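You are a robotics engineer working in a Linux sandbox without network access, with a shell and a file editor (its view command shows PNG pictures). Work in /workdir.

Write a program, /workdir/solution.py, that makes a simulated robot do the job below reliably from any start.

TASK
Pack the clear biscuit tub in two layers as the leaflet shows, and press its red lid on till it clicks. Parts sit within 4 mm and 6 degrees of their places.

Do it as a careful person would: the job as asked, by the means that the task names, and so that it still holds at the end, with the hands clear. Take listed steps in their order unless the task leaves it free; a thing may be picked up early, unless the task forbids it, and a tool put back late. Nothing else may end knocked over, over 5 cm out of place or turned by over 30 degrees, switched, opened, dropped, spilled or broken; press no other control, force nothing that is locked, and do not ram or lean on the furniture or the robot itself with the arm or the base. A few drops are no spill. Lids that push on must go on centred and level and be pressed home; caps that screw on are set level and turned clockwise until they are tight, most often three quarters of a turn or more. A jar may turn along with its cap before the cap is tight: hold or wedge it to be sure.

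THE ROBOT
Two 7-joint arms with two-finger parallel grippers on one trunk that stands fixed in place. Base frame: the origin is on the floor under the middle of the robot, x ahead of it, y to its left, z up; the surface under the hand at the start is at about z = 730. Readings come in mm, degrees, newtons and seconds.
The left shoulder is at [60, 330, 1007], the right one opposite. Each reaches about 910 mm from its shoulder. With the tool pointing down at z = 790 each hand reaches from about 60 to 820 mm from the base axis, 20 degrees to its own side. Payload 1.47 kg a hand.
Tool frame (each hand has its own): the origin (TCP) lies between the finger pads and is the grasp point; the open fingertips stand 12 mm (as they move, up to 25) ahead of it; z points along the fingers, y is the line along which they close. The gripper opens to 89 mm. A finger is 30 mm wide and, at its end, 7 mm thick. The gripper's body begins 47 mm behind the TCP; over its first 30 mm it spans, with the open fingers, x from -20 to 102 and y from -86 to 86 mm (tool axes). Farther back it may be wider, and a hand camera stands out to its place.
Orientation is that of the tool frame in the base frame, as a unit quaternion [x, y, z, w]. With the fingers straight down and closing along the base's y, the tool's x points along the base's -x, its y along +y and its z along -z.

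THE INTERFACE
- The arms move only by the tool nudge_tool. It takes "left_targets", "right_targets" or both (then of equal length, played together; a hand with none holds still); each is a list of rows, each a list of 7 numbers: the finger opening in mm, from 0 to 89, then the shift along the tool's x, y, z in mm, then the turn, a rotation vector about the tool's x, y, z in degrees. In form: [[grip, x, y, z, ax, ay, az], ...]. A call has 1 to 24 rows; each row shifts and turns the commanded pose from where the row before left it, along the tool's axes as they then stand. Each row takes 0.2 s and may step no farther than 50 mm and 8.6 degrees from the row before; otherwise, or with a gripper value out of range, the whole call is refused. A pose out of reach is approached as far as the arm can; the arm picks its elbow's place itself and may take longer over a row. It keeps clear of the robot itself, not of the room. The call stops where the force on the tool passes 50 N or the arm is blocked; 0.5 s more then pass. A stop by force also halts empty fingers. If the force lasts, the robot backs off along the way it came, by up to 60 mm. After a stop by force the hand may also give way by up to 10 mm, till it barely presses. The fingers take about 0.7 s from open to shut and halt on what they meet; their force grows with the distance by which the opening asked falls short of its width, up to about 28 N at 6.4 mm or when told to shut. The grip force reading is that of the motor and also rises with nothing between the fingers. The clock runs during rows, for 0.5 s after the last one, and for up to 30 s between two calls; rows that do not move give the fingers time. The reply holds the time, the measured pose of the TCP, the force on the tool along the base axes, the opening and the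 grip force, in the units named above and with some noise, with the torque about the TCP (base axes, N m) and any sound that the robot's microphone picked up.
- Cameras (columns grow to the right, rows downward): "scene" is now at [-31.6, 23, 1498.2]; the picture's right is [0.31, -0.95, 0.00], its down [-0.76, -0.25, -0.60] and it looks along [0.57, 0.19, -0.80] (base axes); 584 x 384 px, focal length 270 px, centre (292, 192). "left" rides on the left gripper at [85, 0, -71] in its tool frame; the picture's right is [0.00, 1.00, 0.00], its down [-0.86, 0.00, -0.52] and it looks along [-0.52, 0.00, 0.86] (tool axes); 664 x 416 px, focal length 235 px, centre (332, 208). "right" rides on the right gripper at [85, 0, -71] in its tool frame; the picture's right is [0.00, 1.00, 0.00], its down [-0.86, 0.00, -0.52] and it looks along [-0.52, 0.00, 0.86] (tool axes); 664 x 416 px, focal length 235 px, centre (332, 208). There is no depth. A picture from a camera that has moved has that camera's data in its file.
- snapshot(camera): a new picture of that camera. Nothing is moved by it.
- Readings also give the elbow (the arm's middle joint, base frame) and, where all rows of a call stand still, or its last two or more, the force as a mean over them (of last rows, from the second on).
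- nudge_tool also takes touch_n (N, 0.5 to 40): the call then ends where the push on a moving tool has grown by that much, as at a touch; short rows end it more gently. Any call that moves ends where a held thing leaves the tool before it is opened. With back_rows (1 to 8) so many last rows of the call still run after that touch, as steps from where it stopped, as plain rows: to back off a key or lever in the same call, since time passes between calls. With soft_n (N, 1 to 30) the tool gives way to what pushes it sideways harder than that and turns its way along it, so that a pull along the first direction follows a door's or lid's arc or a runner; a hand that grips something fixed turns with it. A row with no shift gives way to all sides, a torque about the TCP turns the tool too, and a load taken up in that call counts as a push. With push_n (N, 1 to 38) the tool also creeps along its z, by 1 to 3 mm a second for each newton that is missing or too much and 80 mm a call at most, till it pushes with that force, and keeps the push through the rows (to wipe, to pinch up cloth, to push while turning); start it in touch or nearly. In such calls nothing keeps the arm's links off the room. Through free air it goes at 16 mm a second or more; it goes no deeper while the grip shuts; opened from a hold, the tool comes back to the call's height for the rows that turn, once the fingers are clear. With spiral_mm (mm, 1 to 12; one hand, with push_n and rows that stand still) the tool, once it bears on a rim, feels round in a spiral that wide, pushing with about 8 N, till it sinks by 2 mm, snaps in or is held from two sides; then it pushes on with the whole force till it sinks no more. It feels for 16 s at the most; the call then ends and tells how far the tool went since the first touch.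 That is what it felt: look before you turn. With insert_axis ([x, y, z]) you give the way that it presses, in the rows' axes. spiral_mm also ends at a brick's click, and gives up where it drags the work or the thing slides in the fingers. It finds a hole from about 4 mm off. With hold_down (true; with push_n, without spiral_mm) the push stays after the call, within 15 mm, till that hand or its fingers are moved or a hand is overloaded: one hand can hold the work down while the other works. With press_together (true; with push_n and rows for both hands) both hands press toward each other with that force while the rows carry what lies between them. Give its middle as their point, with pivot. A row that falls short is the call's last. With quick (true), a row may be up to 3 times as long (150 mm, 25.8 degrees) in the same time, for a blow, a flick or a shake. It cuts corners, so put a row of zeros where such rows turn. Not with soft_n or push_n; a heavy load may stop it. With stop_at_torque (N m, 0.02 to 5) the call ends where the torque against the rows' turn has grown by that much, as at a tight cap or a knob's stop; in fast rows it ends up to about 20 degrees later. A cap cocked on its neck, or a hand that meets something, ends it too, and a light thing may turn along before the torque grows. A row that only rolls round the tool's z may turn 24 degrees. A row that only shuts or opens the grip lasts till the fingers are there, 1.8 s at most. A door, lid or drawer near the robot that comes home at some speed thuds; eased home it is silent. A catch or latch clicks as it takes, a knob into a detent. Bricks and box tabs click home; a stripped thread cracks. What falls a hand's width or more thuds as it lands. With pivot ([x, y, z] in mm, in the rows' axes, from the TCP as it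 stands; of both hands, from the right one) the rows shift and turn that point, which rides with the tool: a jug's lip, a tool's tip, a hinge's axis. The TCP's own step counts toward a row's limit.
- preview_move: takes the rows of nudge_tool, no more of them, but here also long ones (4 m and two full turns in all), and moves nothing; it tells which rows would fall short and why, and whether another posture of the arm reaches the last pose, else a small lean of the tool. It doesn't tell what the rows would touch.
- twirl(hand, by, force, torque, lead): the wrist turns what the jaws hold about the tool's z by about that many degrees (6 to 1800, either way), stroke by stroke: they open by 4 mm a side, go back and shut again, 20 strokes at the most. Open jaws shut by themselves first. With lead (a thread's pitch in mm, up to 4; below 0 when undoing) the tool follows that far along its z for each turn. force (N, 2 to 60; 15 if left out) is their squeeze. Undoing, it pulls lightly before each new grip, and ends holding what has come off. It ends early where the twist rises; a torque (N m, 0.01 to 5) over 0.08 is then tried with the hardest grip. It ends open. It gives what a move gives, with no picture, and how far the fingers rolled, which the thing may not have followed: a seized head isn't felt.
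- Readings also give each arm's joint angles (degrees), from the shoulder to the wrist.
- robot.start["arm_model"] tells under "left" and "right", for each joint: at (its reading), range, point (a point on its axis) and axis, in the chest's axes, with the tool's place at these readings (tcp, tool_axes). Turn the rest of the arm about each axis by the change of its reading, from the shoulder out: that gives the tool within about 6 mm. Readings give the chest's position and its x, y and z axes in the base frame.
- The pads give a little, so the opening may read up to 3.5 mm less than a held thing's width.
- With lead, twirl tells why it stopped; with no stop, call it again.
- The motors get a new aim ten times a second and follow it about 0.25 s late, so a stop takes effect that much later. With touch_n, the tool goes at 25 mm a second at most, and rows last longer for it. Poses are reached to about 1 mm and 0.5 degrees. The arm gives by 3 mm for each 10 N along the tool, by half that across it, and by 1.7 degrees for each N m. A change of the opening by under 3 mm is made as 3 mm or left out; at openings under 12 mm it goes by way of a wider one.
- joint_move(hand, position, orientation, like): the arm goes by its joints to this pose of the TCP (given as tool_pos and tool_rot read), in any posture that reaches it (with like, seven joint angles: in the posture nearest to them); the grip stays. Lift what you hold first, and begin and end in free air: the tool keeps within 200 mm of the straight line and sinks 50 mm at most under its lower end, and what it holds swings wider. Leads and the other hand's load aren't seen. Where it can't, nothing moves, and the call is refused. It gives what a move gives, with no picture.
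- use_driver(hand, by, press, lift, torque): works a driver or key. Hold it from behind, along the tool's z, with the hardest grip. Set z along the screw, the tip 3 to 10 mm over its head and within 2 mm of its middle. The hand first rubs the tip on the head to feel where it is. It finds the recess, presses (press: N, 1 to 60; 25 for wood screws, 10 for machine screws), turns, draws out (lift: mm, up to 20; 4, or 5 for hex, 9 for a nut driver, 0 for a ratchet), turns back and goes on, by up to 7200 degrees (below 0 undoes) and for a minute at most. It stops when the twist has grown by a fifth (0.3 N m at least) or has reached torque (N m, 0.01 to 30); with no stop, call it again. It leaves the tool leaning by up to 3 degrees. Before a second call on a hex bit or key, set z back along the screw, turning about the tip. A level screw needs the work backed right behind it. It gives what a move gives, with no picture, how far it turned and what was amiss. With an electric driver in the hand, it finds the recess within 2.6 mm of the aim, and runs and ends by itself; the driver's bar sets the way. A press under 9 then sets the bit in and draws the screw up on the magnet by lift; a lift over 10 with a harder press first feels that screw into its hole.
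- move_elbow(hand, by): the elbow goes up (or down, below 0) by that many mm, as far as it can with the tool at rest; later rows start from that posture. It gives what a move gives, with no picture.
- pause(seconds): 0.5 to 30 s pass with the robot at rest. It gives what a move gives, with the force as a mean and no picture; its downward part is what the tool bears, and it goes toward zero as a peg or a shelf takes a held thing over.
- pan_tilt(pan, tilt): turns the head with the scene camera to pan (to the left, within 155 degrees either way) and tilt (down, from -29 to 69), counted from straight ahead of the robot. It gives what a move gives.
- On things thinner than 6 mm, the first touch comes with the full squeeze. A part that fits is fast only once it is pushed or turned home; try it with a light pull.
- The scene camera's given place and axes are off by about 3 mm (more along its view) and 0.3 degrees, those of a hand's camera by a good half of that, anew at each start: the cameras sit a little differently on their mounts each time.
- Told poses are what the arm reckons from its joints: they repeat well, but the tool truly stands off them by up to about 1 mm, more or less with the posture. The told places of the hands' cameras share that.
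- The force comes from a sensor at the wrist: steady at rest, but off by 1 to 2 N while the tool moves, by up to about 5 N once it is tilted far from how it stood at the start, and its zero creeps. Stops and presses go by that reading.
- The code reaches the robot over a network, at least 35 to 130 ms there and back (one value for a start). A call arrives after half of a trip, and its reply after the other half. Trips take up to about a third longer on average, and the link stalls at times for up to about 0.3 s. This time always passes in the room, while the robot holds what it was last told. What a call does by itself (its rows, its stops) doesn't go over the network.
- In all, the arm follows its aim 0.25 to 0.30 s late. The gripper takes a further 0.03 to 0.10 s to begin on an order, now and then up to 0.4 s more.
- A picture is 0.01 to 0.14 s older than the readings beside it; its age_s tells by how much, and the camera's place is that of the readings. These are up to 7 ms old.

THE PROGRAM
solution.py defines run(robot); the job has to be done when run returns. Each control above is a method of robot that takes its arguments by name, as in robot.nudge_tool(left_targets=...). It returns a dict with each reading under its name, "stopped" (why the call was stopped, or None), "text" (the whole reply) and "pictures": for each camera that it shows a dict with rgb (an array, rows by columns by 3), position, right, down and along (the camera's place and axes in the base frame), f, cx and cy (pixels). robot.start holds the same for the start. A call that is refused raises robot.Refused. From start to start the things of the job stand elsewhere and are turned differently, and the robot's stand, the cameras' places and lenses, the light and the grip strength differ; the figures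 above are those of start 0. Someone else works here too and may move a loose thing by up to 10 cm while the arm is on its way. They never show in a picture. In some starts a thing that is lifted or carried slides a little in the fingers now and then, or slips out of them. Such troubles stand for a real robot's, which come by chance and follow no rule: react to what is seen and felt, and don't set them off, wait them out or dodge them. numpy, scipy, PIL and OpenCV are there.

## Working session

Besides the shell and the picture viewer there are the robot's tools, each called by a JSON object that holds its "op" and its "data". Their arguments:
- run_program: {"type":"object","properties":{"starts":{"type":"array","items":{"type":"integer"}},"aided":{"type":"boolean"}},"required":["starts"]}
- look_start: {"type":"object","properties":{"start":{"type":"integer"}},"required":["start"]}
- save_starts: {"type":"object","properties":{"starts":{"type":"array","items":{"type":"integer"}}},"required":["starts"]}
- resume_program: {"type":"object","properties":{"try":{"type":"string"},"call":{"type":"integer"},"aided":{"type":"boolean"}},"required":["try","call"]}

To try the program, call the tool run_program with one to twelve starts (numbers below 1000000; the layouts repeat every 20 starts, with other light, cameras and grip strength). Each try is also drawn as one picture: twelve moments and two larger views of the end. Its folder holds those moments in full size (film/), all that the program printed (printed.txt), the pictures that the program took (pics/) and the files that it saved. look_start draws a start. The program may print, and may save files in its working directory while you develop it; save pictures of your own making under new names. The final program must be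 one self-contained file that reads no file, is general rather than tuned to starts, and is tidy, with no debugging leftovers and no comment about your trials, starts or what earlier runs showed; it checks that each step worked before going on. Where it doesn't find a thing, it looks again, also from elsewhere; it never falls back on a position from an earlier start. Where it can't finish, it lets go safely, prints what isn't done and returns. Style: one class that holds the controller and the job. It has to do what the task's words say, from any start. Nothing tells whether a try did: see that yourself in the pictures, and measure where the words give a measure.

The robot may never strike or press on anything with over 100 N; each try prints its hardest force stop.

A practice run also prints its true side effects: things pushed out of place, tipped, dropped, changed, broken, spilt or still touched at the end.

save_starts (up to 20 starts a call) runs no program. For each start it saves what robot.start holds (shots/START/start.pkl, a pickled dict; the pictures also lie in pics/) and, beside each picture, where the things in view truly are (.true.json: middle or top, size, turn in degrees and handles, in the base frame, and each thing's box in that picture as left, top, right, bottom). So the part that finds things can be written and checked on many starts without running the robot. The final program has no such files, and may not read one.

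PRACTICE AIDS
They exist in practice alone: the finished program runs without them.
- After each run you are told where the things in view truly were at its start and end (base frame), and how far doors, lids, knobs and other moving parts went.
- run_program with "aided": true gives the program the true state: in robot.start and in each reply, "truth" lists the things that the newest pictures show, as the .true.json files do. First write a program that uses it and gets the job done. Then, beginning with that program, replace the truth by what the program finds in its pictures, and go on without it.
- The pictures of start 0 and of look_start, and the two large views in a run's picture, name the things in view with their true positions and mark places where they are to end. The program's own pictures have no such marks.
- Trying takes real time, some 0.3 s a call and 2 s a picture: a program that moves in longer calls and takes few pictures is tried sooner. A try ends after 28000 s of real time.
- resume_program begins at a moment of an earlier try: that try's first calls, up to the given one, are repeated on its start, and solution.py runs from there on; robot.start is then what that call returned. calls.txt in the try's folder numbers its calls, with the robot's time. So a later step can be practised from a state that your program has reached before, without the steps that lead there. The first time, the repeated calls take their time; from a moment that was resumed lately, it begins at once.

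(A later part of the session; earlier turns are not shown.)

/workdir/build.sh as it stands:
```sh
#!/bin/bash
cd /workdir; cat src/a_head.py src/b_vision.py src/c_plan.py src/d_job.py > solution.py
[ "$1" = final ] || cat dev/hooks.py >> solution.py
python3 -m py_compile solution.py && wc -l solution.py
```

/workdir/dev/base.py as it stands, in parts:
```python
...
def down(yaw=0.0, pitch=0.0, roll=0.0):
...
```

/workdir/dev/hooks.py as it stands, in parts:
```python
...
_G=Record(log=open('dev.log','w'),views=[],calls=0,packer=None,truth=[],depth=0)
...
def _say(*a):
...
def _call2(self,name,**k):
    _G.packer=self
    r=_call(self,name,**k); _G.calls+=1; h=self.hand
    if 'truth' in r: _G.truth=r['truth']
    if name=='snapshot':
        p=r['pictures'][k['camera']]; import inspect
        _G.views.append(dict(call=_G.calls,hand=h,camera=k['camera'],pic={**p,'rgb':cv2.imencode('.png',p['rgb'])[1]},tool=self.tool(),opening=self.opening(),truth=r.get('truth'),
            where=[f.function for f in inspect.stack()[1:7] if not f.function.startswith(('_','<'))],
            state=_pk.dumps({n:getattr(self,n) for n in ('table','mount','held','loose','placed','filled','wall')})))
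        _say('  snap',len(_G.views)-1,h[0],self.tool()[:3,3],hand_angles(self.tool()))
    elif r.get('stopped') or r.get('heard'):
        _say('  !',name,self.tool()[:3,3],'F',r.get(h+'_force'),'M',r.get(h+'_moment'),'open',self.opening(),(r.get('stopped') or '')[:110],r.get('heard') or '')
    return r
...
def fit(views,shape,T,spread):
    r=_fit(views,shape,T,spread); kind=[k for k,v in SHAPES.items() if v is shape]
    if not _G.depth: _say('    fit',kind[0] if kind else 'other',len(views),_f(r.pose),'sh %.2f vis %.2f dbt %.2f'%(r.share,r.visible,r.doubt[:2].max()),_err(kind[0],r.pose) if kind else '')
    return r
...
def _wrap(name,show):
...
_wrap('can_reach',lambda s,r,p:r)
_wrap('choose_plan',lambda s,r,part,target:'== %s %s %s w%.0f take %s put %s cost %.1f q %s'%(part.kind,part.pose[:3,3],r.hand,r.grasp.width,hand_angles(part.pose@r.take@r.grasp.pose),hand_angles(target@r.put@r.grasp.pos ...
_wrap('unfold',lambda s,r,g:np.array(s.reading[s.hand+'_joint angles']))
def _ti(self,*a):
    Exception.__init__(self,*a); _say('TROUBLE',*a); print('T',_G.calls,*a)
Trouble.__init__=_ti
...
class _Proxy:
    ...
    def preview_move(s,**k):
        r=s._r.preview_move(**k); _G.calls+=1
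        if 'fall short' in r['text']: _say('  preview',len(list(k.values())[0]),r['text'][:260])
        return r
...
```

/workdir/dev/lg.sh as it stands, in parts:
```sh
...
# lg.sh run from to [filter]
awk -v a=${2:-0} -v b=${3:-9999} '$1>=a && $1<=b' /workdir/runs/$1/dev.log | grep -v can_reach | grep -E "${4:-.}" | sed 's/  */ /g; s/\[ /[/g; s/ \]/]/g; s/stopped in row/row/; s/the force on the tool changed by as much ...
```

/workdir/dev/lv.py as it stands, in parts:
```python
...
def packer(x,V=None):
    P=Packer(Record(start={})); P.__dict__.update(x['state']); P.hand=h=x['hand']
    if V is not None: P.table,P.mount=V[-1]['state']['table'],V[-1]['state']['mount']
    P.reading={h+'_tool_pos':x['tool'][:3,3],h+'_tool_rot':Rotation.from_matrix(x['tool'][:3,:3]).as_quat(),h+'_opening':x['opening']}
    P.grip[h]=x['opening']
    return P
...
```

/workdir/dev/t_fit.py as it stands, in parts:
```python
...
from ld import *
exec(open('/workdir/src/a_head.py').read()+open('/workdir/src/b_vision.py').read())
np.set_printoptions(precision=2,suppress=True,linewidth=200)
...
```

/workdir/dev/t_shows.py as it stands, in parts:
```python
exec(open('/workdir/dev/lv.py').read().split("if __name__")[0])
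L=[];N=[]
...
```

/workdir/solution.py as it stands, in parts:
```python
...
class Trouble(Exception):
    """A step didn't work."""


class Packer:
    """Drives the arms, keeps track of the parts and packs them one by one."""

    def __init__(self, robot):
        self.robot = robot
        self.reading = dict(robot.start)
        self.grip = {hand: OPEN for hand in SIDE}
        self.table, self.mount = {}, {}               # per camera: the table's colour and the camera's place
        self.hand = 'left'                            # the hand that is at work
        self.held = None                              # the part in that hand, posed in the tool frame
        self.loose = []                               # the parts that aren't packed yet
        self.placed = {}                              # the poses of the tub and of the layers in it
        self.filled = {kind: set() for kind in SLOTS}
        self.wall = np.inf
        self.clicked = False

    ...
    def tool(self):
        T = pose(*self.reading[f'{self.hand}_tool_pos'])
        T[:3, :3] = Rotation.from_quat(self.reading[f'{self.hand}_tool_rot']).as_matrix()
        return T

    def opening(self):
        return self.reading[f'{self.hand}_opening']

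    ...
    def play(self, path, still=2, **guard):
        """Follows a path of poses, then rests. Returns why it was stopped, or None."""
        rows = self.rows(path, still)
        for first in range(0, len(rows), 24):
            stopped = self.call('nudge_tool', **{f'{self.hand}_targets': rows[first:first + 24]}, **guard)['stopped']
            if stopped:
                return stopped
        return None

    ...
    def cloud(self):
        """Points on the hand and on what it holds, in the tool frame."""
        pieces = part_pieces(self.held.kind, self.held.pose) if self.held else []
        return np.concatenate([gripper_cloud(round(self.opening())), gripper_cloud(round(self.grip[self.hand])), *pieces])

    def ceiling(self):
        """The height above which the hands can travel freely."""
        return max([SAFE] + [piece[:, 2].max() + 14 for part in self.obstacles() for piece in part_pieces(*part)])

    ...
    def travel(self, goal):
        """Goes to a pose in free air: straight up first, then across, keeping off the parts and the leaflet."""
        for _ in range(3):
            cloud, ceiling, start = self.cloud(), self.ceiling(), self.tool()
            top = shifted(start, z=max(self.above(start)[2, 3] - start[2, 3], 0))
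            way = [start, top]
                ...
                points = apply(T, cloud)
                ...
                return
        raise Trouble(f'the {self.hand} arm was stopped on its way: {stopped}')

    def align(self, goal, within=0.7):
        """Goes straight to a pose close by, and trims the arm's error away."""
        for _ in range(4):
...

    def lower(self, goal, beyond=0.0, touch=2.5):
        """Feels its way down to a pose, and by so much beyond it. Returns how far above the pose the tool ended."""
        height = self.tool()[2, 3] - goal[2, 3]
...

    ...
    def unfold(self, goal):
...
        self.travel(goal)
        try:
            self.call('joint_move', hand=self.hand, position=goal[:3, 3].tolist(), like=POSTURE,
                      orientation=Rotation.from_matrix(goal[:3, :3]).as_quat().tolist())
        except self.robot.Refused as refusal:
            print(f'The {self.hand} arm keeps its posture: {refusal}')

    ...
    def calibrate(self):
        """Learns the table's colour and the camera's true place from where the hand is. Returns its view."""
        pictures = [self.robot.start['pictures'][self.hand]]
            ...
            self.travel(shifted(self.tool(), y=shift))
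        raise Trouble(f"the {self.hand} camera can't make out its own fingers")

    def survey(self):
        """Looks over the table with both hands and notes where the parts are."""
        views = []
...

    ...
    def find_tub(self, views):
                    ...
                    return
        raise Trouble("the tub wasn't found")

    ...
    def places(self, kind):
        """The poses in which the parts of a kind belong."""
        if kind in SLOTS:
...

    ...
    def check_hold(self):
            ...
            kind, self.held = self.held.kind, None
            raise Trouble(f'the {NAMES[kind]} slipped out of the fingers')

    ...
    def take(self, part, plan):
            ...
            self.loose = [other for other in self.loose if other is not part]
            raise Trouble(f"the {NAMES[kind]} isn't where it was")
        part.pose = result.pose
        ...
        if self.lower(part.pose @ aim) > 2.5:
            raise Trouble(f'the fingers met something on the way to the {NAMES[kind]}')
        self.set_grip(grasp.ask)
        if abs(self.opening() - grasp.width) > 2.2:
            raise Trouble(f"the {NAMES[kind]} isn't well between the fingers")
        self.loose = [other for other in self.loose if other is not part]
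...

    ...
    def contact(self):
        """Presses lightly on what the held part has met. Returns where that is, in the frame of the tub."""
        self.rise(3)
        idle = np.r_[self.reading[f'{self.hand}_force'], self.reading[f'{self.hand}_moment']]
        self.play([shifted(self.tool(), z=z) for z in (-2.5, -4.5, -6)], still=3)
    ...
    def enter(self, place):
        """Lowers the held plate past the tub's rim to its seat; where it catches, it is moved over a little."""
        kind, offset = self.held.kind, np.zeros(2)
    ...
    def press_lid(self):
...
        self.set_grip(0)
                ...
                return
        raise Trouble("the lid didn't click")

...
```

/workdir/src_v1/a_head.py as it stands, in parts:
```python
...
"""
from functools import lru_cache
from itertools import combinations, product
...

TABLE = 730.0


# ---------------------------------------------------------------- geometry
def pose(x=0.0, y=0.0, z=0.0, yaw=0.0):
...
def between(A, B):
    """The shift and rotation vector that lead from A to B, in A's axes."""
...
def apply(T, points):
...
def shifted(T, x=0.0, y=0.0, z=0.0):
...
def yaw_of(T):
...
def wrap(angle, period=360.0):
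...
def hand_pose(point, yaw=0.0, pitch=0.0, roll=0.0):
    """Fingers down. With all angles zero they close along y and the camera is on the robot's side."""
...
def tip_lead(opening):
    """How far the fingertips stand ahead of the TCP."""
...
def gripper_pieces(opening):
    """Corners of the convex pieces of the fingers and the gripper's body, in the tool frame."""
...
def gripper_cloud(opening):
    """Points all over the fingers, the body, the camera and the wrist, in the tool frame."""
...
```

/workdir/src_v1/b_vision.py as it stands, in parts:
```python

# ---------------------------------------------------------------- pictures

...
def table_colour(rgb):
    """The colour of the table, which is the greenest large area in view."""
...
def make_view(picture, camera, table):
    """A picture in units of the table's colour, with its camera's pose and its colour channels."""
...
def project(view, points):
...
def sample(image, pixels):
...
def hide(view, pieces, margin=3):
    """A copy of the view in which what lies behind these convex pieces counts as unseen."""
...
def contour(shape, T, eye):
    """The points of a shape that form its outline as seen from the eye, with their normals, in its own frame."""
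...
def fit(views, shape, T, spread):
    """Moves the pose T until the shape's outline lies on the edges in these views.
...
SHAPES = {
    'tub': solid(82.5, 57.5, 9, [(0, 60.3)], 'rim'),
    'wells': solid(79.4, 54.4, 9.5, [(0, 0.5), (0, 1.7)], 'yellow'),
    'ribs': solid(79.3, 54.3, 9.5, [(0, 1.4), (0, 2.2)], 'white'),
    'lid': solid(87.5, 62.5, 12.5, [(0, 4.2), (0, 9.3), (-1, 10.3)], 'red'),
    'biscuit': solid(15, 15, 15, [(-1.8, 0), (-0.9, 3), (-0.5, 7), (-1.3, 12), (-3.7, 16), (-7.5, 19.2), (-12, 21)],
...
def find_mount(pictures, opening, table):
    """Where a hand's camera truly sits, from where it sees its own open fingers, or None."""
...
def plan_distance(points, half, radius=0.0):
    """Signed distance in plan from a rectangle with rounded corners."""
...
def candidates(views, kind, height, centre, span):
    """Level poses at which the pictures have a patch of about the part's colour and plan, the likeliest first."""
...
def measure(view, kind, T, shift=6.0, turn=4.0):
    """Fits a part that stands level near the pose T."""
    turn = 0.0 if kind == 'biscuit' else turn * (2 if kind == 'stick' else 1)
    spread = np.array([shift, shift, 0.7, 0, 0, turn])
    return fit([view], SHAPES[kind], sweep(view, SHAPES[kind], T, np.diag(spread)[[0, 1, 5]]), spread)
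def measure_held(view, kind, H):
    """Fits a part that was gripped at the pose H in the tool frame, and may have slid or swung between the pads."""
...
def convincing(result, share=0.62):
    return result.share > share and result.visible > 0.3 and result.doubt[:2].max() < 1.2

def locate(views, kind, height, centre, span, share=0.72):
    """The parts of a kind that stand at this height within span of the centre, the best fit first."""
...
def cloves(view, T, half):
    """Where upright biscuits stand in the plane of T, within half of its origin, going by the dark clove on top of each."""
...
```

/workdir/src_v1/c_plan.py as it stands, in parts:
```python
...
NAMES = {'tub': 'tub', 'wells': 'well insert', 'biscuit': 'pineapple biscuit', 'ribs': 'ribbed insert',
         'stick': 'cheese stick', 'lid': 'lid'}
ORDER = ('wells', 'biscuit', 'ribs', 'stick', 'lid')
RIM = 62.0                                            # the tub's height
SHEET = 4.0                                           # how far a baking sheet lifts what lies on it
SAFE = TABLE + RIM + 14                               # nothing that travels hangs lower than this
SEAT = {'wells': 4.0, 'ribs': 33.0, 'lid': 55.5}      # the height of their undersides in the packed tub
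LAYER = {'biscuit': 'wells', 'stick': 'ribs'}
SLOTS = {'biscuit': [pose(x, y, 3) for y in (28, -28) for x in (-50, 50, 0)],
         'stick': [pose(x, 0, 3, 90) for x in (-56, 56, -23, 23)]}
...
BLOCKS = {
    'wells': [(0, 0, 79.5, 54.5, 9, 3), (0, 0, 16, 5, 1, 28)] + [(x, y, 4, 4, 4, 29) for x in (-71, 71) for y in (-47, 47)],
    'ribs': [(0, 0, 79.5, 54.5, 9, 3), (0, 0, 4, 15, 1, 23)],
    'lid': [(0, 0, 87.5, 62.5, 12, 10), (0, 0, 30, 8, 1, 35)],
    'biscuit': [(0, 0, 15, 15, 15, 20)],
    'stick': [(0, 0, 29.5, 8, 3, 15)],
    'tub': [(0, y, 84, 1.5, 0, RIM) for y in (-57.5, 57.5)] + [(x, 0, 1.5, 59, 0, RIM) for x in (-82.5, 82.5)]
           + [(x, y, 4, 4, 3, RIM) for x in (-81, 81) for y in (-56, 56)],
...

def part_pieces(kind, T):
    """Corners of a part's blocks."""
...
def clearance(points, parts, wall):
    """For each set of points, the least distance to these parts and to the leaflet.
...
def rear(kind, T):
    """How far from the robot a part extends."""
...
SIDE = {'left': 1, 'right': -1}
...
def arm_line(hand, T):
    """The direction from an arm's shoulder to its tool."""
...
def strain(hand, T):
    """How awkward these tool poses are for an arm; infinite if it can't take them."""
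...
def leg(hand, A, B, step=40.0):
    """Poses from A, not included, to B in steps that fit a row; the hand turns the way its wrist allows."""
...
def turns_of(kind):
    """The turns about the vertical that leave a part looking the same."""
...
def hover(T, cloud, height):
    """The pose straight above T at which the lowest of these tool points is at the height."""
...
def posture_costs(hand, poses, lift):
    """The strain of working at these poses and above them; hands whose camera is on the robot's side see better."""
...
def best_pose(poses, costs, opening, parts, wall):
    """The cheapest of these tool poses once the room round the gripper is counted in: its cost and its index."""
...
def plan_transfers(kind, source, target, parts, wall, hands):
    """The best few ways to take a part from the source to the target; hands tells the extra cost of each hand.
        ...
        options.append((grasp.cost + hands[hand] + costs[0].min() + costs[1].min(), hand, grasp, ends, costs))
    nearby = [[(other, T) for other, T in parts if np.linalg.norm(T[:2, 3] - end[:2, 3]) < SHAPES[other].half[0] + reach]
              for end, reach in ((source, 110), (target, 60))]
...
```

```bash
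cd /workdir; cat > src/d_job.py <<'E'


# ---------------------------------------------------------------- the job

OPEN = 89.0
POSTURE = [-72, 38, 102, 111, -34, 86, -140]          # elbow forward and half out: no joint comes near its end
FIELD = (620, 30), (300, 560)                         # the middle and half size of the table area that is searched
PATIENCE = 6                                          # troubles that are put up with in one step of the leaflet


class Trouble(Exception):
    """A step didn't work."""


class Packer:
    """Drives the arms, keeps track of the parts and packs them one by one."""

    def __init__(self, robot):
        self.robot = robot
        self.reading = dict(robot.start)
        self.grip = {hand: OPEN for hand in SIDE}
        self.table, self.mount = {}, {}               # per camera: the table's colour and the camera's place
        self.hand = 'left'                            # the hand that is at work
        self.held = None                              # the part in that hand, posed in the tool frame
        self.loose = []                               # the parts that aren't packed yet
        self.bumps = []                               # where the fingers have met something unforeseen
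        self.spot = {}                                # per kind: a place on the table that one of them has left
        self.base = None                              # the pose of the tub
        self.filled = {kind: set() for kind in ORDER}
        self.wall = np.inf                            # the leaflet stands behind this x
        self.clicked = False

    # ------------------------------------------------------------ moving

    def call(self, name, **arguments):
        reply = getattr(self.robot, name)(**arguments)
        self.reading.update(reply)
        self.clicked |= any(sound in str(reply.get('heard')) for sound in ('snap', 'click'))
        return reply

    def tool(self):
        T = pose(*self.reading[f'{self.hand}_tool_pos'])
        T[:3, :3] = Rotation.from_quat(self.reading[f'{self.hand}_tool_rot']).as_matrix()
        return T

    def opening(self):
        return self.reading[f'{self.hand}_opening']

    def load(self):
        return np.r_[self.reading[f'{self.hand}_force'], self.reading[f'{self.hand}_moment']]

    def rows(self, path, still=0):
        steps = [between(A, B) for A, B in zip([self.tool(), *path], path)] + [np.zeros(6)] * still
        return [[float(self.grip[self.hand]), *map(float, step)] for step in steps]

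    def play(self, path, still=2, **guard):
        """Follows a path of poses, then rests. Returns why it was stopped, or None."""
        rows, stopped = self.rows(path, still), None
        while rows and not stopped:
            stopped = self.call('nudge_tool', **{f'{self.hand}_targets': rows[:24]}, **guard)['stopped']
            rows = rows[24:]
        if self.held and self.opening() < self.held.grasp.width - 2.2:
            kind, self.held = self.held.kind, None
            raise Trouble(f'the {NAMES[kind]} slipped out of the fingers')
        return stopped

    def set_grip(self, opening):
        self.grip[self.hand] = opening
        self.play([], still=3)

    def cloud(self):
        """Points on the hand and on what it holds, in the tool frame."""
        pieces = part_pieces(self.held.kind, self.held.pose) if self.held else []
        return np.concatenate([gripper_cloud(round(self.opening())), gripper_cloud(round(self.grip[self.hand])), *pieces])

    def ceiling(self):
        """The height above which the hands can travel freely."""
        return max([SAFE] + [piece[:, 2].max() + 14 for part in self.obstacles() for piece in part_pieces(*part)])

    def above(self, T):
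        return hover(T, self.cloud(), self.ceiling())

    def travel(self, goal):
        """Goes to a pose in free air: straight up first, then across, keeping off the parts and the leaflet."""
        for _ in range(3):
            cloud, ceiling, start = self.cloud(), self.ceiling(), self.tool()
            top = shifted(start, z=max(self.above(start)[2, 3] - start[2, 3], 0))
            way = [start, top]
            for T in leg(self.hand, top, goal)[:-1]:
                points = apply(T, cloud)
                way.append(shifted(T, x=min(clearance(points, [], self.wall) - 8, 0),
                                   z=max(ceiling - points[:, 2].min(), 0)))
            way.append(goal)
            stopped = self.play([T for A, B in zip(way, way[1:]) for T in leg(self.hand, A, B, 45)])
            if not stopped or np.linalg.norm(between(self.tool(), goal)) < 4:
                return
        raise Trouble(f'the {self.hand} arm was stopped on its way: {stopped}')

    def align(self, goal, within=0.7):
        """Goes straight to a pose close by, and trims the arm's error away."""
        for _ in range(4):
            shift, turn = (goal - self.tool())[:3, 3], between(self.tool(), goal)[3:]
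            if np.linalg.norm(shift * (1, 1, 0.3)) < within and np.linalg.norm(turn) < 0.8 * within:
                return
            self.play(leg(self.hand, self.tool(), goal, 15))
        if np.linalg.norm(between(self.tool(), goal)) > 3:
            raise Trouble(f"the {self.hand} arm can't get where it should")

    def lower(self, goal, beyond=0.0, touch=2.5, up=UP):
        """Feels its way down to a pose, and by so much beyond it. Returns how far above the pose the tool ended."""
        height = (self.tool() - goal)[:3, 3] @ up
        heights = np.r_[np.arange(height - 5, 6, -5), np.arange(min(height - 1.5, 6), -beyond, -1.5), -beyond]
        self.play([shifted(goal, *(z * up)) for z in heights], touch_n=touch)
        return (self.tool() - goal)[:3, 3] @ up

    def rise(self, by):
        self.play(leg(self.hand, self.tool(), shifted(self.tool(), z=by), 12))

    def unfold(self, goal):
        """Brings the arm into its working posture, at a pose high above the table."""
        self.travel(goal)
        try:
            self.call('joint_move', hand=self.hand, position=goal[:3, 3].tolist(), like=POSTURE,
                      orientation=Rotation.from_matrix(goal[:3, :3]).as_quat().tolist())
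        except self.robot.Refused as refusal:
            print(f'The {self.hand} arm keeps its posture: {refusal}')

    def park(self):
        self.travel(hand_pose((380, 520 * SIDE[self.hand], 1000), 60 * SIDE[self.hand]))

    def use(self, hand):
        if hand != self.hand:
            self.park()
            self.hand = hand

    def can_reach(self, poses):
        path = [T for A, B in zip([self.tool(), *poses], poses) for T in leg(self.hand, A, B)[::-8][::-1]]
        return 'fall short' not in self.robot.preview_move(**{f'{self.hand}_targets': self.rows(path)})['text']

    # ------------------------------------------------------------ looking

    def snap(self):
        return self.call('snapshot', camera=self.hand)['pictures'][self.hand]

    def view(self, picture):
        T = self.tool()
        view = make_view(picture, T @ self.mount[self.hand], self.table[self.hand])
        view.tool = T
        return hide(view, [apply(T, piece) for piece in gripper_pieces(self.opening())])

    def look(self):
        return self.view(self.snap())

    def look_at(self, x, y, height):
        """Looks down on a point of the table from this height above it, with an empty hand."""
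        options = []
        for hand, back, pitch in product(SIDE, (0, 30, 60, 90, 130, 180, 240), (0, 10, 20)):
            T = hand_pose((x - back, y, TABLE + height))
            yaw = SIDE[hand] * max(SIDE[hand] * arm_line(hand, T) + 10, 0)
            T = hand_pose(T[:3, 3], yaw, pitch)
            cramp = max(15 - clearance(apply(T, gripper_cloud(OPEN)[::6]), [], self.wall), 0)
            options.append((strain(hand, T) + back / 40 + pitch / 30 + 2 * (hand != self.hand) + cramp, hand, T))
        _, hand, T = min(options, key=lambda option: option[0])
        self.use(hand)
        self.travel(self.above(self.tool()))
        self.grip[hand] = OPEN
        self.travel(max(T, self.above(T), key=lambda at: at[2, 3]))
        return self.look()

    def past_held(self, view):
        return hide(view, part_pieces(self.held.kind, view.tool @ self.held.pose), 5) if self.held else view

    def vantage(self, T, kind):
        """The pose near T from which the camera sees the tub or a layer well, past the hand and what it holds."""
        cloud, seat, best = self.cloud(), self.seat(kind), (np.inf, T)
        blank = Record(camera=self.mount[self.hand], f=235.0, centre=np.array([332, 208]), tool=np.eye(4),
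                       seen=np.pad(np.ones((400, 648), np.uint8), 8))
        blank = self.past_held(hide(blank, gripper_pieces(self.opening())))
        shifts = product(range(-90, 91, 15), range(-90, 91, 15), (0, 25, 50))
        for x, y, z in sorted(shifts, key=np.linalg.norm):
            at = shifted(T, x, y, z)
            points, normals = contour(SHAPES[kind], seat, (at @ blank.camera)[:3, 3])
            local = apply(np.linalg.inv(at) @ seat, points)
            nearness = 150 / np.linalg.norm(local - blank.camera[:3, 3], axis=1)
            weights = sample(blank.seen, project(blank, local)) * nearness ** 2
            sides = np.maximum(np.c_[normals[:, :2], -normals[:, :2]], 0).T ** 2 @ weights
            axes = sides[:2] + sides[2:]
            cost = np.sum(10 / (axes + 0.1)) - 0.2 * np.tanh(sides / 8).sum() + np.hypot(x, y) / 600
            cost += strain(self.hand, at) / 20
            if cost < best[0] and clearance(apply(at, cloud), [], self.wall) > 6:
                best = cost, at
                if kind != 'tub' and axes.min() > 12:
                    break
        return best[1]

    def calibrate(self):
        """Learns the table's colour and the camera's true place from where the hand is. Returns its view."""
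        pictures = [self.robot.start['pictures'][self.hand]]
        for shift in (40, -80, 40, 0):
            pictures.append(self.snap())
            self.table[self.hand] = table_colour(pictures[-1]['rgb'])
            self.mount[self.hand] = find_mount(pictures, self.opening(), self.table[self.hand])
            if self.mount[self.hand] is not None:
                return self.view(pictures[-1])
            self.travel(shifted(self.tool(), y=shift))
        raise Trouble(f"the {self.hand} camera can't make out its own fingers")

    # ------------------------------------------------------------ what is where

    def seat(self, kind):
        """The pose of the tub, or of a plate that sits in it."""
        return self.base @ pose(z=SEAT.get(kind, 0))

    def places(self, kind):
        """The poses in which the parts of a kind belong."""
        return [self.seat(UNDER[kind]) @ slot for slot in SLOTS[kind]] if kind in SLOTS else [self.seat(kind)]

    def open_slots(self, kind):
        return [slot for slot in range(len(SLOTS.get(kind, [0]))) if slot not in self.filled[kind]]

    def spare(self, kind):
        return [part for part in self.loose if part.kind == kind]

    def missing(self, kind):
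        return len(self.open_slots(kind)) - len(self.spare(kind))

    def obstacles(self, but=None):
        parts = [(part.kind, part.pose) for part in self.loose if part is not but] + [('bump', T) for T in self.bumps]
        if self.base is None:
            return parts
        return parts + [('tub', self.base)] + [(kind, self.places(kind)[slot]) for kind in ORDER for slot in self.filled[kind]]

    def in_tub(self, T):
        return self.base is not None and covers('tub', self.base, T)

    def set_base(self, T):
        before = -90 if self.base is None else yaw_of(self.base)
        self.base = pose(T[0, 3], T[1, 3], TABLE, before + wrap(yaw_of(T) - before, 180))

    def note(self, kind, results):
        """Adds parts that were found to the loose ones, or corrects those that are already noted there."""
        for result in results:
            known = [part for part in self.spare(kind) if np.linalg.norm((part.pose - result.pose)[:2, 3]) < 14]
            if known:
                known[0].pose = result.pose
            elif self.missing(kind) > 0:
                self.loose.append(Part(kind, result.pose))

    def note_level(self, views, kind, centre, span):
        """Notes the parts of a kind that these views show lying level outside the tub."""
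        results = locate(views, kind, TABLE + (SHEET if kind in SLOTS else 0), centre, span)
        others = [part for part in self.obstacles() if part[0] != kind and part[0] in NAMES]
        self.note(kind, [result for result in results if not any(covers(*other, result.pose) for other in others)
                         and (kind in SEAT or result.pose[0, 3] < self.wall + 25)])

    def survey(self):
        """Looks over the table with both hands and notes where the parts are."""
        views = []
        for self.hand in ('right', 'left'):
            self.unfold(hand_pose((490, 30 + 230 * SIDE[self.hand], 1000), 0, -6))
            views.append(self.calibrate())
        self.hand = 'right'
        self.park()
        self.hand = 'left'
        for kind in (*SEAT, *SLOTS):
            self.note_level(views, kind, *FIELD)
        farthest = max((part.pose[0, 3] for part in self.loose), default=FIELD[0][0]) + 80
        guesses = [T[:2, 3] for T in candidates(views, 'tub', TABLE, *FIELD) if T[0, 3] < farthest]
        for x, y in guesses + [(farthest - 110, y) for y in (60, 220, -100)]:
            self.wall = x + 55
            if self.find_base('tub', self.look_at(x - 30, y, 170), (x, y)):
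                return
        raise Trouble("the tub wasn't found")

    def find_base(self, kind, view, centre):
        """Finds the tub by its uppermost layer, or by its rim, and makes sure of it in a second view."""
        for first in locate([view], kind, TABLE + SEAT.get(kind, 0), centre, (170, 190), 0.5)[:2]:
            second = measure(self.look_at(first.pose[0, 3] - 15, first.pose[1, 3] + 25, 150), kind, first.pose)
            if convincing(second, 0.45) and np.linalg.norm(between(first.pose, second.pose)) < 4:
                known = self.base is not None
                self.set_base(second.pose)
                self.wall = max(self.wall * known, rear('tub', self.base) + 8)
                return True
        return False

    def see(self, view, kind):
        """Whether the view shows the tub, or this layer in it, where it should be. If so, the tub's pose is corrected."""
        result = measure(self.past_held(view), kind, self.seat(kind), 4, 2)
        if convincing(result, 0.4):
            self.set_base(result.pose)
        return convincing(result, 0.4)

    def shows(self, view, kind, slot):
        """Whether the view shows a part sitting in this place."""
        place = self.places(kind)[slot]
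        if kind == 'biscuit':
            return any(np.linalg.norm(between(place, clove.pose)) < 4 for clove in cloves(view, place, (7, 7)))
        if kind == 'stick':
            result = measure(view, kind, place, 4, 3)
            error = between(place, result.pose)
            return convincing(result, 0.4) and np.linalg.norm(error[:2]) < 3.5 and abs(error[5]) < 5
        return self.see(view, kind)

    def inspect(self, kind):
        """Looks into the tub: where it stands now, which places of a kind are filled, and what lies astray in it."""
        layer, filled = UNDER[kind], set()
        self.loose = [part for part in self.loose if not self.in_tub(part.pose)]
        for x, y, height in ((0, 0, 120), (-20, 30, 150), (-20, -30, 150), (0, 0, 200)):
            view = self.look_at(self.base[0, 3] + x, self.base[1, 3] + y, height)
            if kind in SEAT and self.see(view, kind):
                filled = {0}
                break
            if self.see(view, layer):
                if kind in SEAT:
                    break
                filled |= {slot for slot in range(len(SLOTS[kind])) if self.shows(view, kind, slot)}
                self.filled[kind], expected = filled, self.filled[kind] | filled
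                if filled == expected:
                    self.note_strays(view, kind)
                    break
                self.filled[kind] = expected
            else:
                self.find_base(layer, view, self.base[:2, 3])
        self.filled[kind] = filled

    def note_strays(self, view, kind):
        """Notes the biscuits or sticks that lie in the tub but not in a place."""
        floor = self.seat(UNDER[kind]) @ pose(z=5)
        if kind == 'biscuit':
            results = [clove for clove in cloves(view, floor, (70, 45)) if clove.share > 0.55]
        else:
            results = locate([view], kind, floor[2, 3], floor[:2, 3], (110, 110), 0.5)
        taken = [self.places(kind)[slot] for slot in self.filled[kind]]
        self.note(kind, [result for result in results if self.in_tub(result.pose)
                         and all(np.linalg.norm((result.pose - T)[:2, 3]) > 10 for T in taken)])

    def search(self, kind, near):
        """Looks for lost parts round a point, then from ever farther off."""
        rounds = [(near[0] + x, near[1] + y, height) for x, y, height in
                  ((0, 0, 170), (-30, 0, 260), (0, 130, 170), (0, -130, 170), (-110, 0, 170))]
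        sweeps = [(x, self.base[1, 3] + y, 200) for x in (self.base[0, 3] - 140, self.base[0, 3]) for y in (0, 180, -180, -340)]
        for x, y, height in rounds + sweeps:
            if self.missing(kind) <= 0:
                return
            self.note_level([self.look_at(x, y, height)], kind, (x, y), (190, 190))

    # ------------------------------------------------------------ handling

    def choose_plan(self, part, target):
        """A way to bring a part to the target that the arm can follow, with that arm at work, or None."""
        hands = {hand: float(hand != self.hand) for hand in SIDE}
        while hands:
            plans = plan_transfers(part.kind, part.pose, target, self.obstacles(part), self.wall, hands)
            if not plans:
                break
            self.use(plans[0].hand)
            for plan in plans:
                take, put = part.pose @ plan.take @ plan.grasp.pose, target @ plan.put @ plan.grasp.pose
                way = [self.above(take), take, shifted(take, z=80), shifted(put, z=SAFE + 10 - target[2, 3]), put]
                if plan.hand == self.hand and self.can_reach(way):
                    return plan
            del hands[self.hand]
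        return None

    def sight(self, views, kind, T):
        """The pose of a part that should be at T, from the views taken on the way down to it, the last one first."""
        if kind == 'biscuit' and self.in_tub(T):
            found = cloves(views[0], T, (7, 7))
            there = bool(found)
            T = found[0].pose if there and len(views) == 1 else T
        elif len(views) == 1:
            result = measure(views[0], kind, T)
            there, T = convincing(result), result.pose
        else:
            there = convincing(measure(views[0], kind, T, 2, 1), 0.35)
            result = fit(views, SHAPES[kind], T, (3, 3, 4, 0, 0, 0 if kind == 'biscuit' else 3))
            floor = min((TABLE, TABLE + SHEET * (kind in SLOTS)), key=lambda z: abs(z - result.pose[2, 3]))
            if abs(floor - result.pose[2, 3]) < 2.5:
                level = shifted(result.pose, z=floor - result.pose[2, 3])
                result = fit(views, SHAPES[kind], level, (3, 3, 0, 0, 0, 0 if kind == 'biscuit' else 3))
            T = result.pose
        if not there:
            raise Trouble(f"the {NAMES[kind]} isn't where it was")
        return T

    def take(self, part, plan):
        """Grips a part; it is looked at twice on the way down."""
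        kind, grasp, T = part.kind, plan.grasp, part.pose
        aim, up = plan.take @ grasp.pose, T[:3, 2]
        self.travel(self.above(self.tool()))
        self.grip[self.hand] = grasp.wide
        self.travel(self.above(T @ aim))
        self.loose.remove(part)
        if kind not in self.spot or not part.strayed:
            self.spot[kind] = T
        views = [self.look()]
        T = self.sight(views, kind, T)
        self.align(shifted(T @ aim, *(24 * up)), 2)
        T = self.sight([self.look()] + views, kind, T)
        self.align(shifted(T @ aim, *(22 * up)))
        short = self.lower(T @ aim, up=up)
        if short > 4:
            self.bumps += [self.tool() @ pose(0, side * (grasp.wide / 2 + 3), tip_lead(grasp.wide)) for side in (1, -1)]
            raise Trouble(f'the fingers met something on the way to the {NAMES[kind]}')
        self.set_grip(grasp.ask)
        if abs(self.opening() - grasp.width) > 2.2:
            self.set_grip(grasp.wide)
            raise Trouble(f"the {NAMES[kind]} isn't well between the fingers")
        self.held = Record(kind=kind, grasp=grasp, pose=np.linalg.inv(pose(z=max(short, 0)) @ aim) @ plan.take)

    def see_held(self, view):
        result = measure_held(view, self.held.kind, self.held.pose)
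        if result.share > 0.6:
            self.held.pose = np.linalg.inv(view.tool) @ result.pose

    def holding_at(self, T):
        """The pose of the tool that brings the held part to T."""
        return T @ np.linalg.inv(self.held.pose)

    def aim(self, place):
        """Brings the held part above its place, having seen how it is held and where the tub stands."""
        layer = UNDER[self.held.kind] if self.held.kind in SLOTS else 'tub'
        start = self.vantage(self.above(self.holding_at(self.base @ place)), layer)
        for T in (start, shifted(start, -15, 10, 20)):
            self.travel(T)
            view = self.look()
            self.see_held(view)
            if self.see(view, layer):
                return self.travel(self.above(self.holding_at(self.base @ place)))
        raise Trouble("the tub isn't where it was")

    def contact(self):
        """Presses lightly on what the held part has met. Returns where that is, in the frame of the tub."""
        self.rise(3)
        idle = self.load()
        self.play([shifted(self.tool(), z=z) for z in (-2.5, -4.5, -6)], still=3)
        load = self.load() - idle
        lever = np.array([-load[4], load[3], 0]) * 1000 / max(load[2], 1.0)
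        return apply(np.linalg.inv(self.base), self.tool()[:3, 3] + lever)[:2]

    def enter(self, place):
        """Lowers the held plate past the tub's rim to its seat; where it catches, it is moved over a little."""
        kind, offset = self.held.kind, np.zeros(2)
        entry = RIM - SEAT[kind]
        for _ in range(5):
            self.align(shifted(self.holding_at(self.base @ place), *offset, entry + 5), 1.5)
            self.see_held(self.look())
            goal = shifted(self.holding_at(self.base @ place), *offset)
            self.align(shifted(goal, z=entry + 3), 0.45)
            height = self.lower(goal, beyond=5)
            if height < 3 or abs(height - entry) > 5:
                break
            offset += (self.tool() - goal)[:2, 3]
            side = self.contact() / SHAPES['tub'].half
            side = np.sign(side) * (abs(side) >= 0.6 * abs(side).max())
            offset += self.base[:2, :2] @ side / max(np.linalg.norm(side), 1) * (1.2 if kind == 'lid' else -1.2)
            self.rise(7)
        return height

    def release(self):
        grasp, self.held = self.held.grasp, None
        self.set_grip(grasp.loose)
        self.travel(self.above(self.tool()))

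    def put(self, plan, slot):
        """Sets the held part down in its place, and looks whether it sits there."""
        kind = self.held.kind
        place = np.linalg.inv(self.base) @ self.places(kind)[slot] @ plan.put
        for _ in range(2):
            self.aim(place)
            if kind in SEAT:
                height = self.enter(place)
            else:
                self.align(self.above(self.holding_at(self.base @ place)))
                height = self.lower(self.holding_at(self.base @ place), beyond=6)
            if height < (3 if kind in SEAT else 7):
                break
        else:
            raise Trouble(f'the {NAMES[kind]} catches {height:.0f} mm above its place')
        self.filled[kind].add(slot)
        self.release()
        view = self.look()
        if kind in SLOTS:
            self.see(view, UNDER[kind])
        if not self.shows(view, kind, slot):
            raise Trouble(f"the {NAMES[kind]} isn't seen in its place")

    def put_back(self):
        """Sets the held part down on the free spot that one of its kind has left."""
        kind, spot = self.held.kind, self.spot[self.held.kind]
        goals = np.array([self.holding_at(spot @ turn) for turn in turns_of(kind)])
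        costs = posture_costs(self.hand, goals, 80)
        _, index = best_pose(goals, costs, self.held.grasp.loose, self.obstacles(), max(self.wall, rear(kind, spot) + 8))
        goal = goals[np.argmin(costs) if index is None else index]
        self.travel(self.above(goal))
        self.lower(goal, beyond=10)
        self.release()
        self.loose.append(Part(kind, spot))

    def transfer(self, kind):
        """Packs one part of a kind. One that no arm can bring all the way is first brought back to a free spot."""
        for slot in self.open_slots(kind):
            target = self.places(kind)[slot]
            for part in sorted(self.spare(kind), key=lambda part: np.linalg.norm((part.pose - target)[:2, 3])):
                plan = self.choose_plan(part, target)
                if plan:
                    self.take(part, plan)
                    return self.put(plan, slot)
        for part in self.spare(kind):
            plan = part.strayed and self.choose_plan(part, self.spot[kind])
            if plan:
                self.take(part, plan)
                return self.put_back()
        self.bumps = []
        raise Trouble(f'no arm can bring a {NAMES[kind]} to its place' if self.spare(kind) else f'a {NAMES[kind]} is lost')

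    def recover(self, kind):
        """Frees the hand, then finds out anew where the tub and the parts of a kind are."""
        near = self.tool()[:2, 3]
        if self.held:
            self.put_back()
        known = list(self.loose)
        self.inspect(kind)
        self.search(kind, near)
        for part in self.loose:
            part.strayed |= part not in known

    def pack(self, kind):
        """Packs all parts of a kind, and makes sure of it before they are covered."""
        for _ in range(PATIENCE):
            try:
                if not self.spare(kind):
                    self.search(kind, self.spot.get(kind, self.base)[:2, 3])
                while self.open_slots(kind):
                    self.transfer(kind)
                if kind in SLOTS:
                    self.inspect(kind)
                if not self.open_slots(kind):
                    return
            except Trouble as trouble:
                print(f'Trouble: {trouble}.')
                self.recover(kind)
        raise Trouble(f'the {NAMES[kind]} could not be packed')

    def press_lid(self):
        """Presses on the middle of the lid's handle with shut fingers, harder each time, till it has clicked."""
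        self.set_grip(0)
        tips = apply(self.tool(), gripper_cloud(0))
        tip = tips[tips[:, 2] < tips[:, 2].min() + 1].mean(axis=0)
        goal = shifted(self.tool(), *(apply(self.seat('lid'), (0, 0, 35)) - tip))
        for force in (9, 16, 24):
            self.align(shifted(goal, z=8))
            self.lower(goal, beyond=force + 6, touch=force)
            self.rise(12)
            if self.clicked:
                return
        raise Trouble("the lid didn't click")

    def do_job(self):
        try:
            self.survey()
            for kind in ORDER:
                self.pack(kind)
            self.press_lid()
            print('The tub is packed and its lid has clicked.')
        except Trouble as trouble:
            undone = [NAMES[kind] for kind in ORDER if self.open_slots(kind)]
            print(f'Not done: {trouble}. Not in place: {", ".join(undone) or "nothing"}. The lid is not pressed home.')
        try:
            if self.held:
                self.put_back()
            self.park()
        except Trouble as trouble:
            print(f'The hand is not clear: {trouble}.')


def run(robot):
    Packer(robot).do_job()
E
python3 - <<'E'
p='/workdir/src/c_plan.py'; s=open(p).read()
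s=s.replace("LAYER = {'biscuit': 'wells', 'stick': 'ribs'}","UNDER = {'wells': 'tub', 'biscuit': 'wells', 'ribs': 'wells', 'stick': 'ribs', 'lid': 'ribs'}")
s=s.replace("""    'tub': [(0, y, 84""","""    'bump': [(0, 0, 8, 8, 8, 2)],
    'tub': [(0, y, 84""")
s=s.replace('''def part_pieces(kind, T):''','''@dataclass(eq=False)
class Part:
    """A loose part. One that has strayed lies where it was moved to or has fallen."""
    kind: str
    pose: np.ndarray
    strayed: bool = False


def covers(kind, T, other):
    """Whether the origin of the other pose lies within the plan of a part at T."""
    return plan_distance(apply(np.linalg.inv(T), other[:3, 3]), SHAPES[kind].half) < 0


def part_pieces(kind, T):''')
s=s.replace("< SHAPES[other].half[0] + reach]","< BLOCKS[other][0][2] + reach]")
open(p,'w').write(s)
p='/workdir/src/a_head.py'; s=open(p).read()
s=s.replace("from functools import","from dataclasses import dataclass\nfrom functools import").replace("TABLE = 730.0\n","TABLE = 730.0\nUP = np.array([0.0, 0.0, 1.0])\n")
open(p,'w').write(s)
p='/workdir/src/b_vision.py'; s=open(p).read()
s=s.replace("return result.share > share and result.visible > 0.3 and result.doubt[:2].max() < 1.2","return result.share > share and result.both > share / 2 and result.visible > 0.3 and result.doubt[:2].max() < 1.5")
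s=s.replace("spread = np.array([shift, shift, 0.7, 0, 0, turn])","spread = np.array([shift, shift, 0.7 if kind in SLOTS else 0.1, 0, 0, turn])")
open(p,'w').write(s)
p='/workdir/src/d_job.py'; s=open(p).read()
s=s.replace("self.bumps += [self.tool() @ pose(0, side * (grasp.wide / 2 + 3), tip_lead(grasp.wide)) for side in (1, -1)]",
"self.bumps += [pose(*apply(self.tool(), (0, side * (grasp.wide / 2 + 3), tip_lead(grasp.wide)))) for side in (1, -1)]")
open(p,'w').write(s)
p='/workdir/dev/hooks.py'; s=open(p).read()
s=s.replace("state=_pk.dumps({n:getattr(self,n) for n in ('table','mount','held','loose','placed','filled','wall')})","state=_pk.dumps({**{n:getattr(self,n) for n in ('table','mount','held','base','filled','wall')},'loose':[Record(**vars(p)) for p in self.loose]})")
s=s.replace("'sh %.2f vis %.2f dbt %.2f'%(r.share,r.visible,","'sh %.2f/%.2f vis %.2f dbt %.2f'%(r.share,r.both,r.visible,")
s=s.replace("lambda s,r,part,target:'== %s","lambda s,r,part,target:'NO PLAN' if r is None else '== %s")
s=s.replace("_say('TROUBLE',*a); print('T',_G.calls,*a)","_say('TROUBLE',*a); print('T',_G.calls,end=' ')")
s=s.replace("def _ti(self","_wrap('shows',lambda s,r,v,k,i:(k,i,bool(r)))\n_wrap('inspect',lambda s,r,k:(k,s.filled[k],[(p.pose[:3,3]) for p in s.spare(k)]))\n_wrap('search',lambda s,r,k,n:(k,s.missing(k),[(p.pose[:3,3]) for p in s.spare(k)]))\n_wrap('put_back',lambda s,r:'')\ndef _ti(self")
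open(p,'w').write(s)
E
./build.sh; grep -n "LAYER" src/*.py
```

```text
1277 solution.py
```

```bash
cd /workdir; python3 - <<'E'
p='/workdir/src/d_job.py'; s=open(p).read()
def rep(a,b,n=1):
    global s
    assert s.count(a)>=1,a
    s=s.replace(a,b)
def method(name,new):
    global s
    i=s.index(f'    def {name}(self'); j=s.find('\n    def ',i+5); k=s.find('\n    # ---',i+5)
    if 0<k<j or j<0: j=k
    s=s[:i]+new.strip('\n')+'\n'+s[j:]
rep("""        reply = getattr(self.robot, name)(**arguments)
""","""        try:
            reply = getattr(self.robot, name)(**arguments)
        except self.robot.Refused as refusal:
            raise Trouble(f'{name} was refused: {refusal}') from refusal
""")
rep("""        except self.robot.Refused as refusal:
            print(f'The {self.hand} arm keeps its posture: {refusal}')""","""        except Trouble as trouble:
            print(f'The {self.hand} arm keeps its posture: {trouble}')""")
rep("""    def unfold(self, goal):""",'''    def lift(self):
        """Takes the hand straight up, clear of everything, unless it is there already."""
        goal = self.above(self.tool())
        if goal[2, 3] > self.tool()[2, 3] + 3:
            self.travel(goal)

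    def unfold(self, goal):''')
rep("""        self.use(hand)
        self.travel(self.above(self.tool()))
""","""        self.use(hand)
        self.lift()
""")
rep("""        self.travel(self.above(self.tool()))
        self.grip[self.hand] = grasp.wide""","""        self.lift()
        self.grip[self.hand] = grasp.wide""")
rep("""        self.set_grip(grasp.loose)
        self.travel(self.above(self.tool()))""","""        self.set_grip(grasp.loose)
        self.lift()""")
method('survey','''
    def survey(self):
        """Looks over the table with both hands and notes where the parts are."""
        views = []
        for self.hand in ('right', 'left'):
            self.unfold(hand_pose((490, 30 + 230 * SIDE[self.hand], 1000), 0, -6))
            views.append(self.calibrate())
        self.hand = 'right'
        self.park()
        self.hand = 'left'
        for kind in SEAT:
            self.note_level(views, kind, *FIELD)
        farthest = max((part.pose[0, 3] for part in self.loose), default=FIELD[0][0]) + 110
        guesses = [T[:2, 3] for T in candidates(views, 'tub', TABLE, *FIELD) if T[0, 3] < farthest]
        for x, y in guesses + [(farthest - 140, y) for y in (60, 220, -100)]:
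            self.wall = min(x + 55, farthest - 55)
            if self.find_base('tub', self.look_at(x - 30, y, 170), (x, y)):
                break
        else:
            raise Trouble("the tub wasn't found")
        for kind in SLOTS:
            self.note_level(views, kind, *FIELD)
''')
method('inspect','''
    def inspect(self, kind):
        """Looks into the tub: where it stands now, which places of a kind are filled, and what lies astray in it."""
        believed, self.filled[kind], views = self.filled[kind], set(), []
        layers = [kind] * (kind in SEAT) + [UNDER[kind]]
        self.loose = [part for part in self.loose if not self.in_tub(part.pose)]
        for x, y, height in ((0, 0, 120), (-20, 30, 150), (-20, -30, 150), (0, 0, 200)):
            view = self.look_at(self.base[0, 3] + x, self.base[1, 3] + y, height)
            if any(self.see(view, layer) for layer in layers):
                views.append(view)
                self.filled[kind] |= {slot for slot in self.open_slots(kind) if self.shows(view, kind, slot)}
                if self.filled[kind] >= believed:
                    break
            else:
                self.find_base(layers[0 if believed else -1], view, self.base[:2, 3])
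        if kind in SLOTS and views:
            self.note_strays(views[0], kind)
''')
rep("""            if self.see(view, layer):
                return self.travel(self.above(self.holding_at(self.base @ place)))
""","""            if self.see(view, layer):
                return
""")
rep('''"""Brings the held part above its place, having seen how it is held and where the tub stands."""''','''"""Brings the held part over the tub, and sees how it is held and where the tub stands."""''')
rep("""            if kind in SEAT:
                height = self.enter(place)
            else:
                self.align(self.above(self.holding_at(self.base @ place)))
                height = self.lower(self.holding_at(self.base @ place), beyond=6)
""","""            goal = self.holding_at(self.base @ place)
            self.align(self.above(goal), 3 if kind in SEAT else 0.7)
            height = self.enter(place) if kind in SEAT else self.lower(goal, beyond=6)
""")
rep("""        for slot in self.open_slots(kind):
            target = self.places(kind)[slot]
            for part in sorted""","""        if not self.spare(kind):
            self.search(kind, self.spot.get(kind, self.base)[:2, 3])
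        for slot in self.open_slots(kind):
            target = self.places(kind)[slot]
            for part in sorted""")
method('pack','''
    def pack(self, kind):
        """Packs all parts of a kind, and makes sure of it before they are covered."""
        for attempt in range(PATIENCE):
            try:
                if attempt:
                    self.recover(kind)
                while self.open_slots(kind):
                    self.transfer(kind)
                if kind in SLOTS:
                    self.inspect(kind)
                if not self.open_slots(kind):
                    return
            except Trouble as trouble:
                print(f'Trouble: {trouble}.')
        raise Trouble(f'the {NAMES[kind]} could not be packed')
''')
open(p,'w').write(s)
p='/workdir/dev/lv.py'; s=open(p).read()
rep("P=Packer(Record(start={})); P.__dict__.update(x['state'])","P=Packer(Record(start={})); P.__dict__.update(x['state']); P.loose=[Part(p.kind,p.pose) for p in P.loose]")
open(p,'w').write(s)
E
./build.sh
```

```text
1283 solution.py
```

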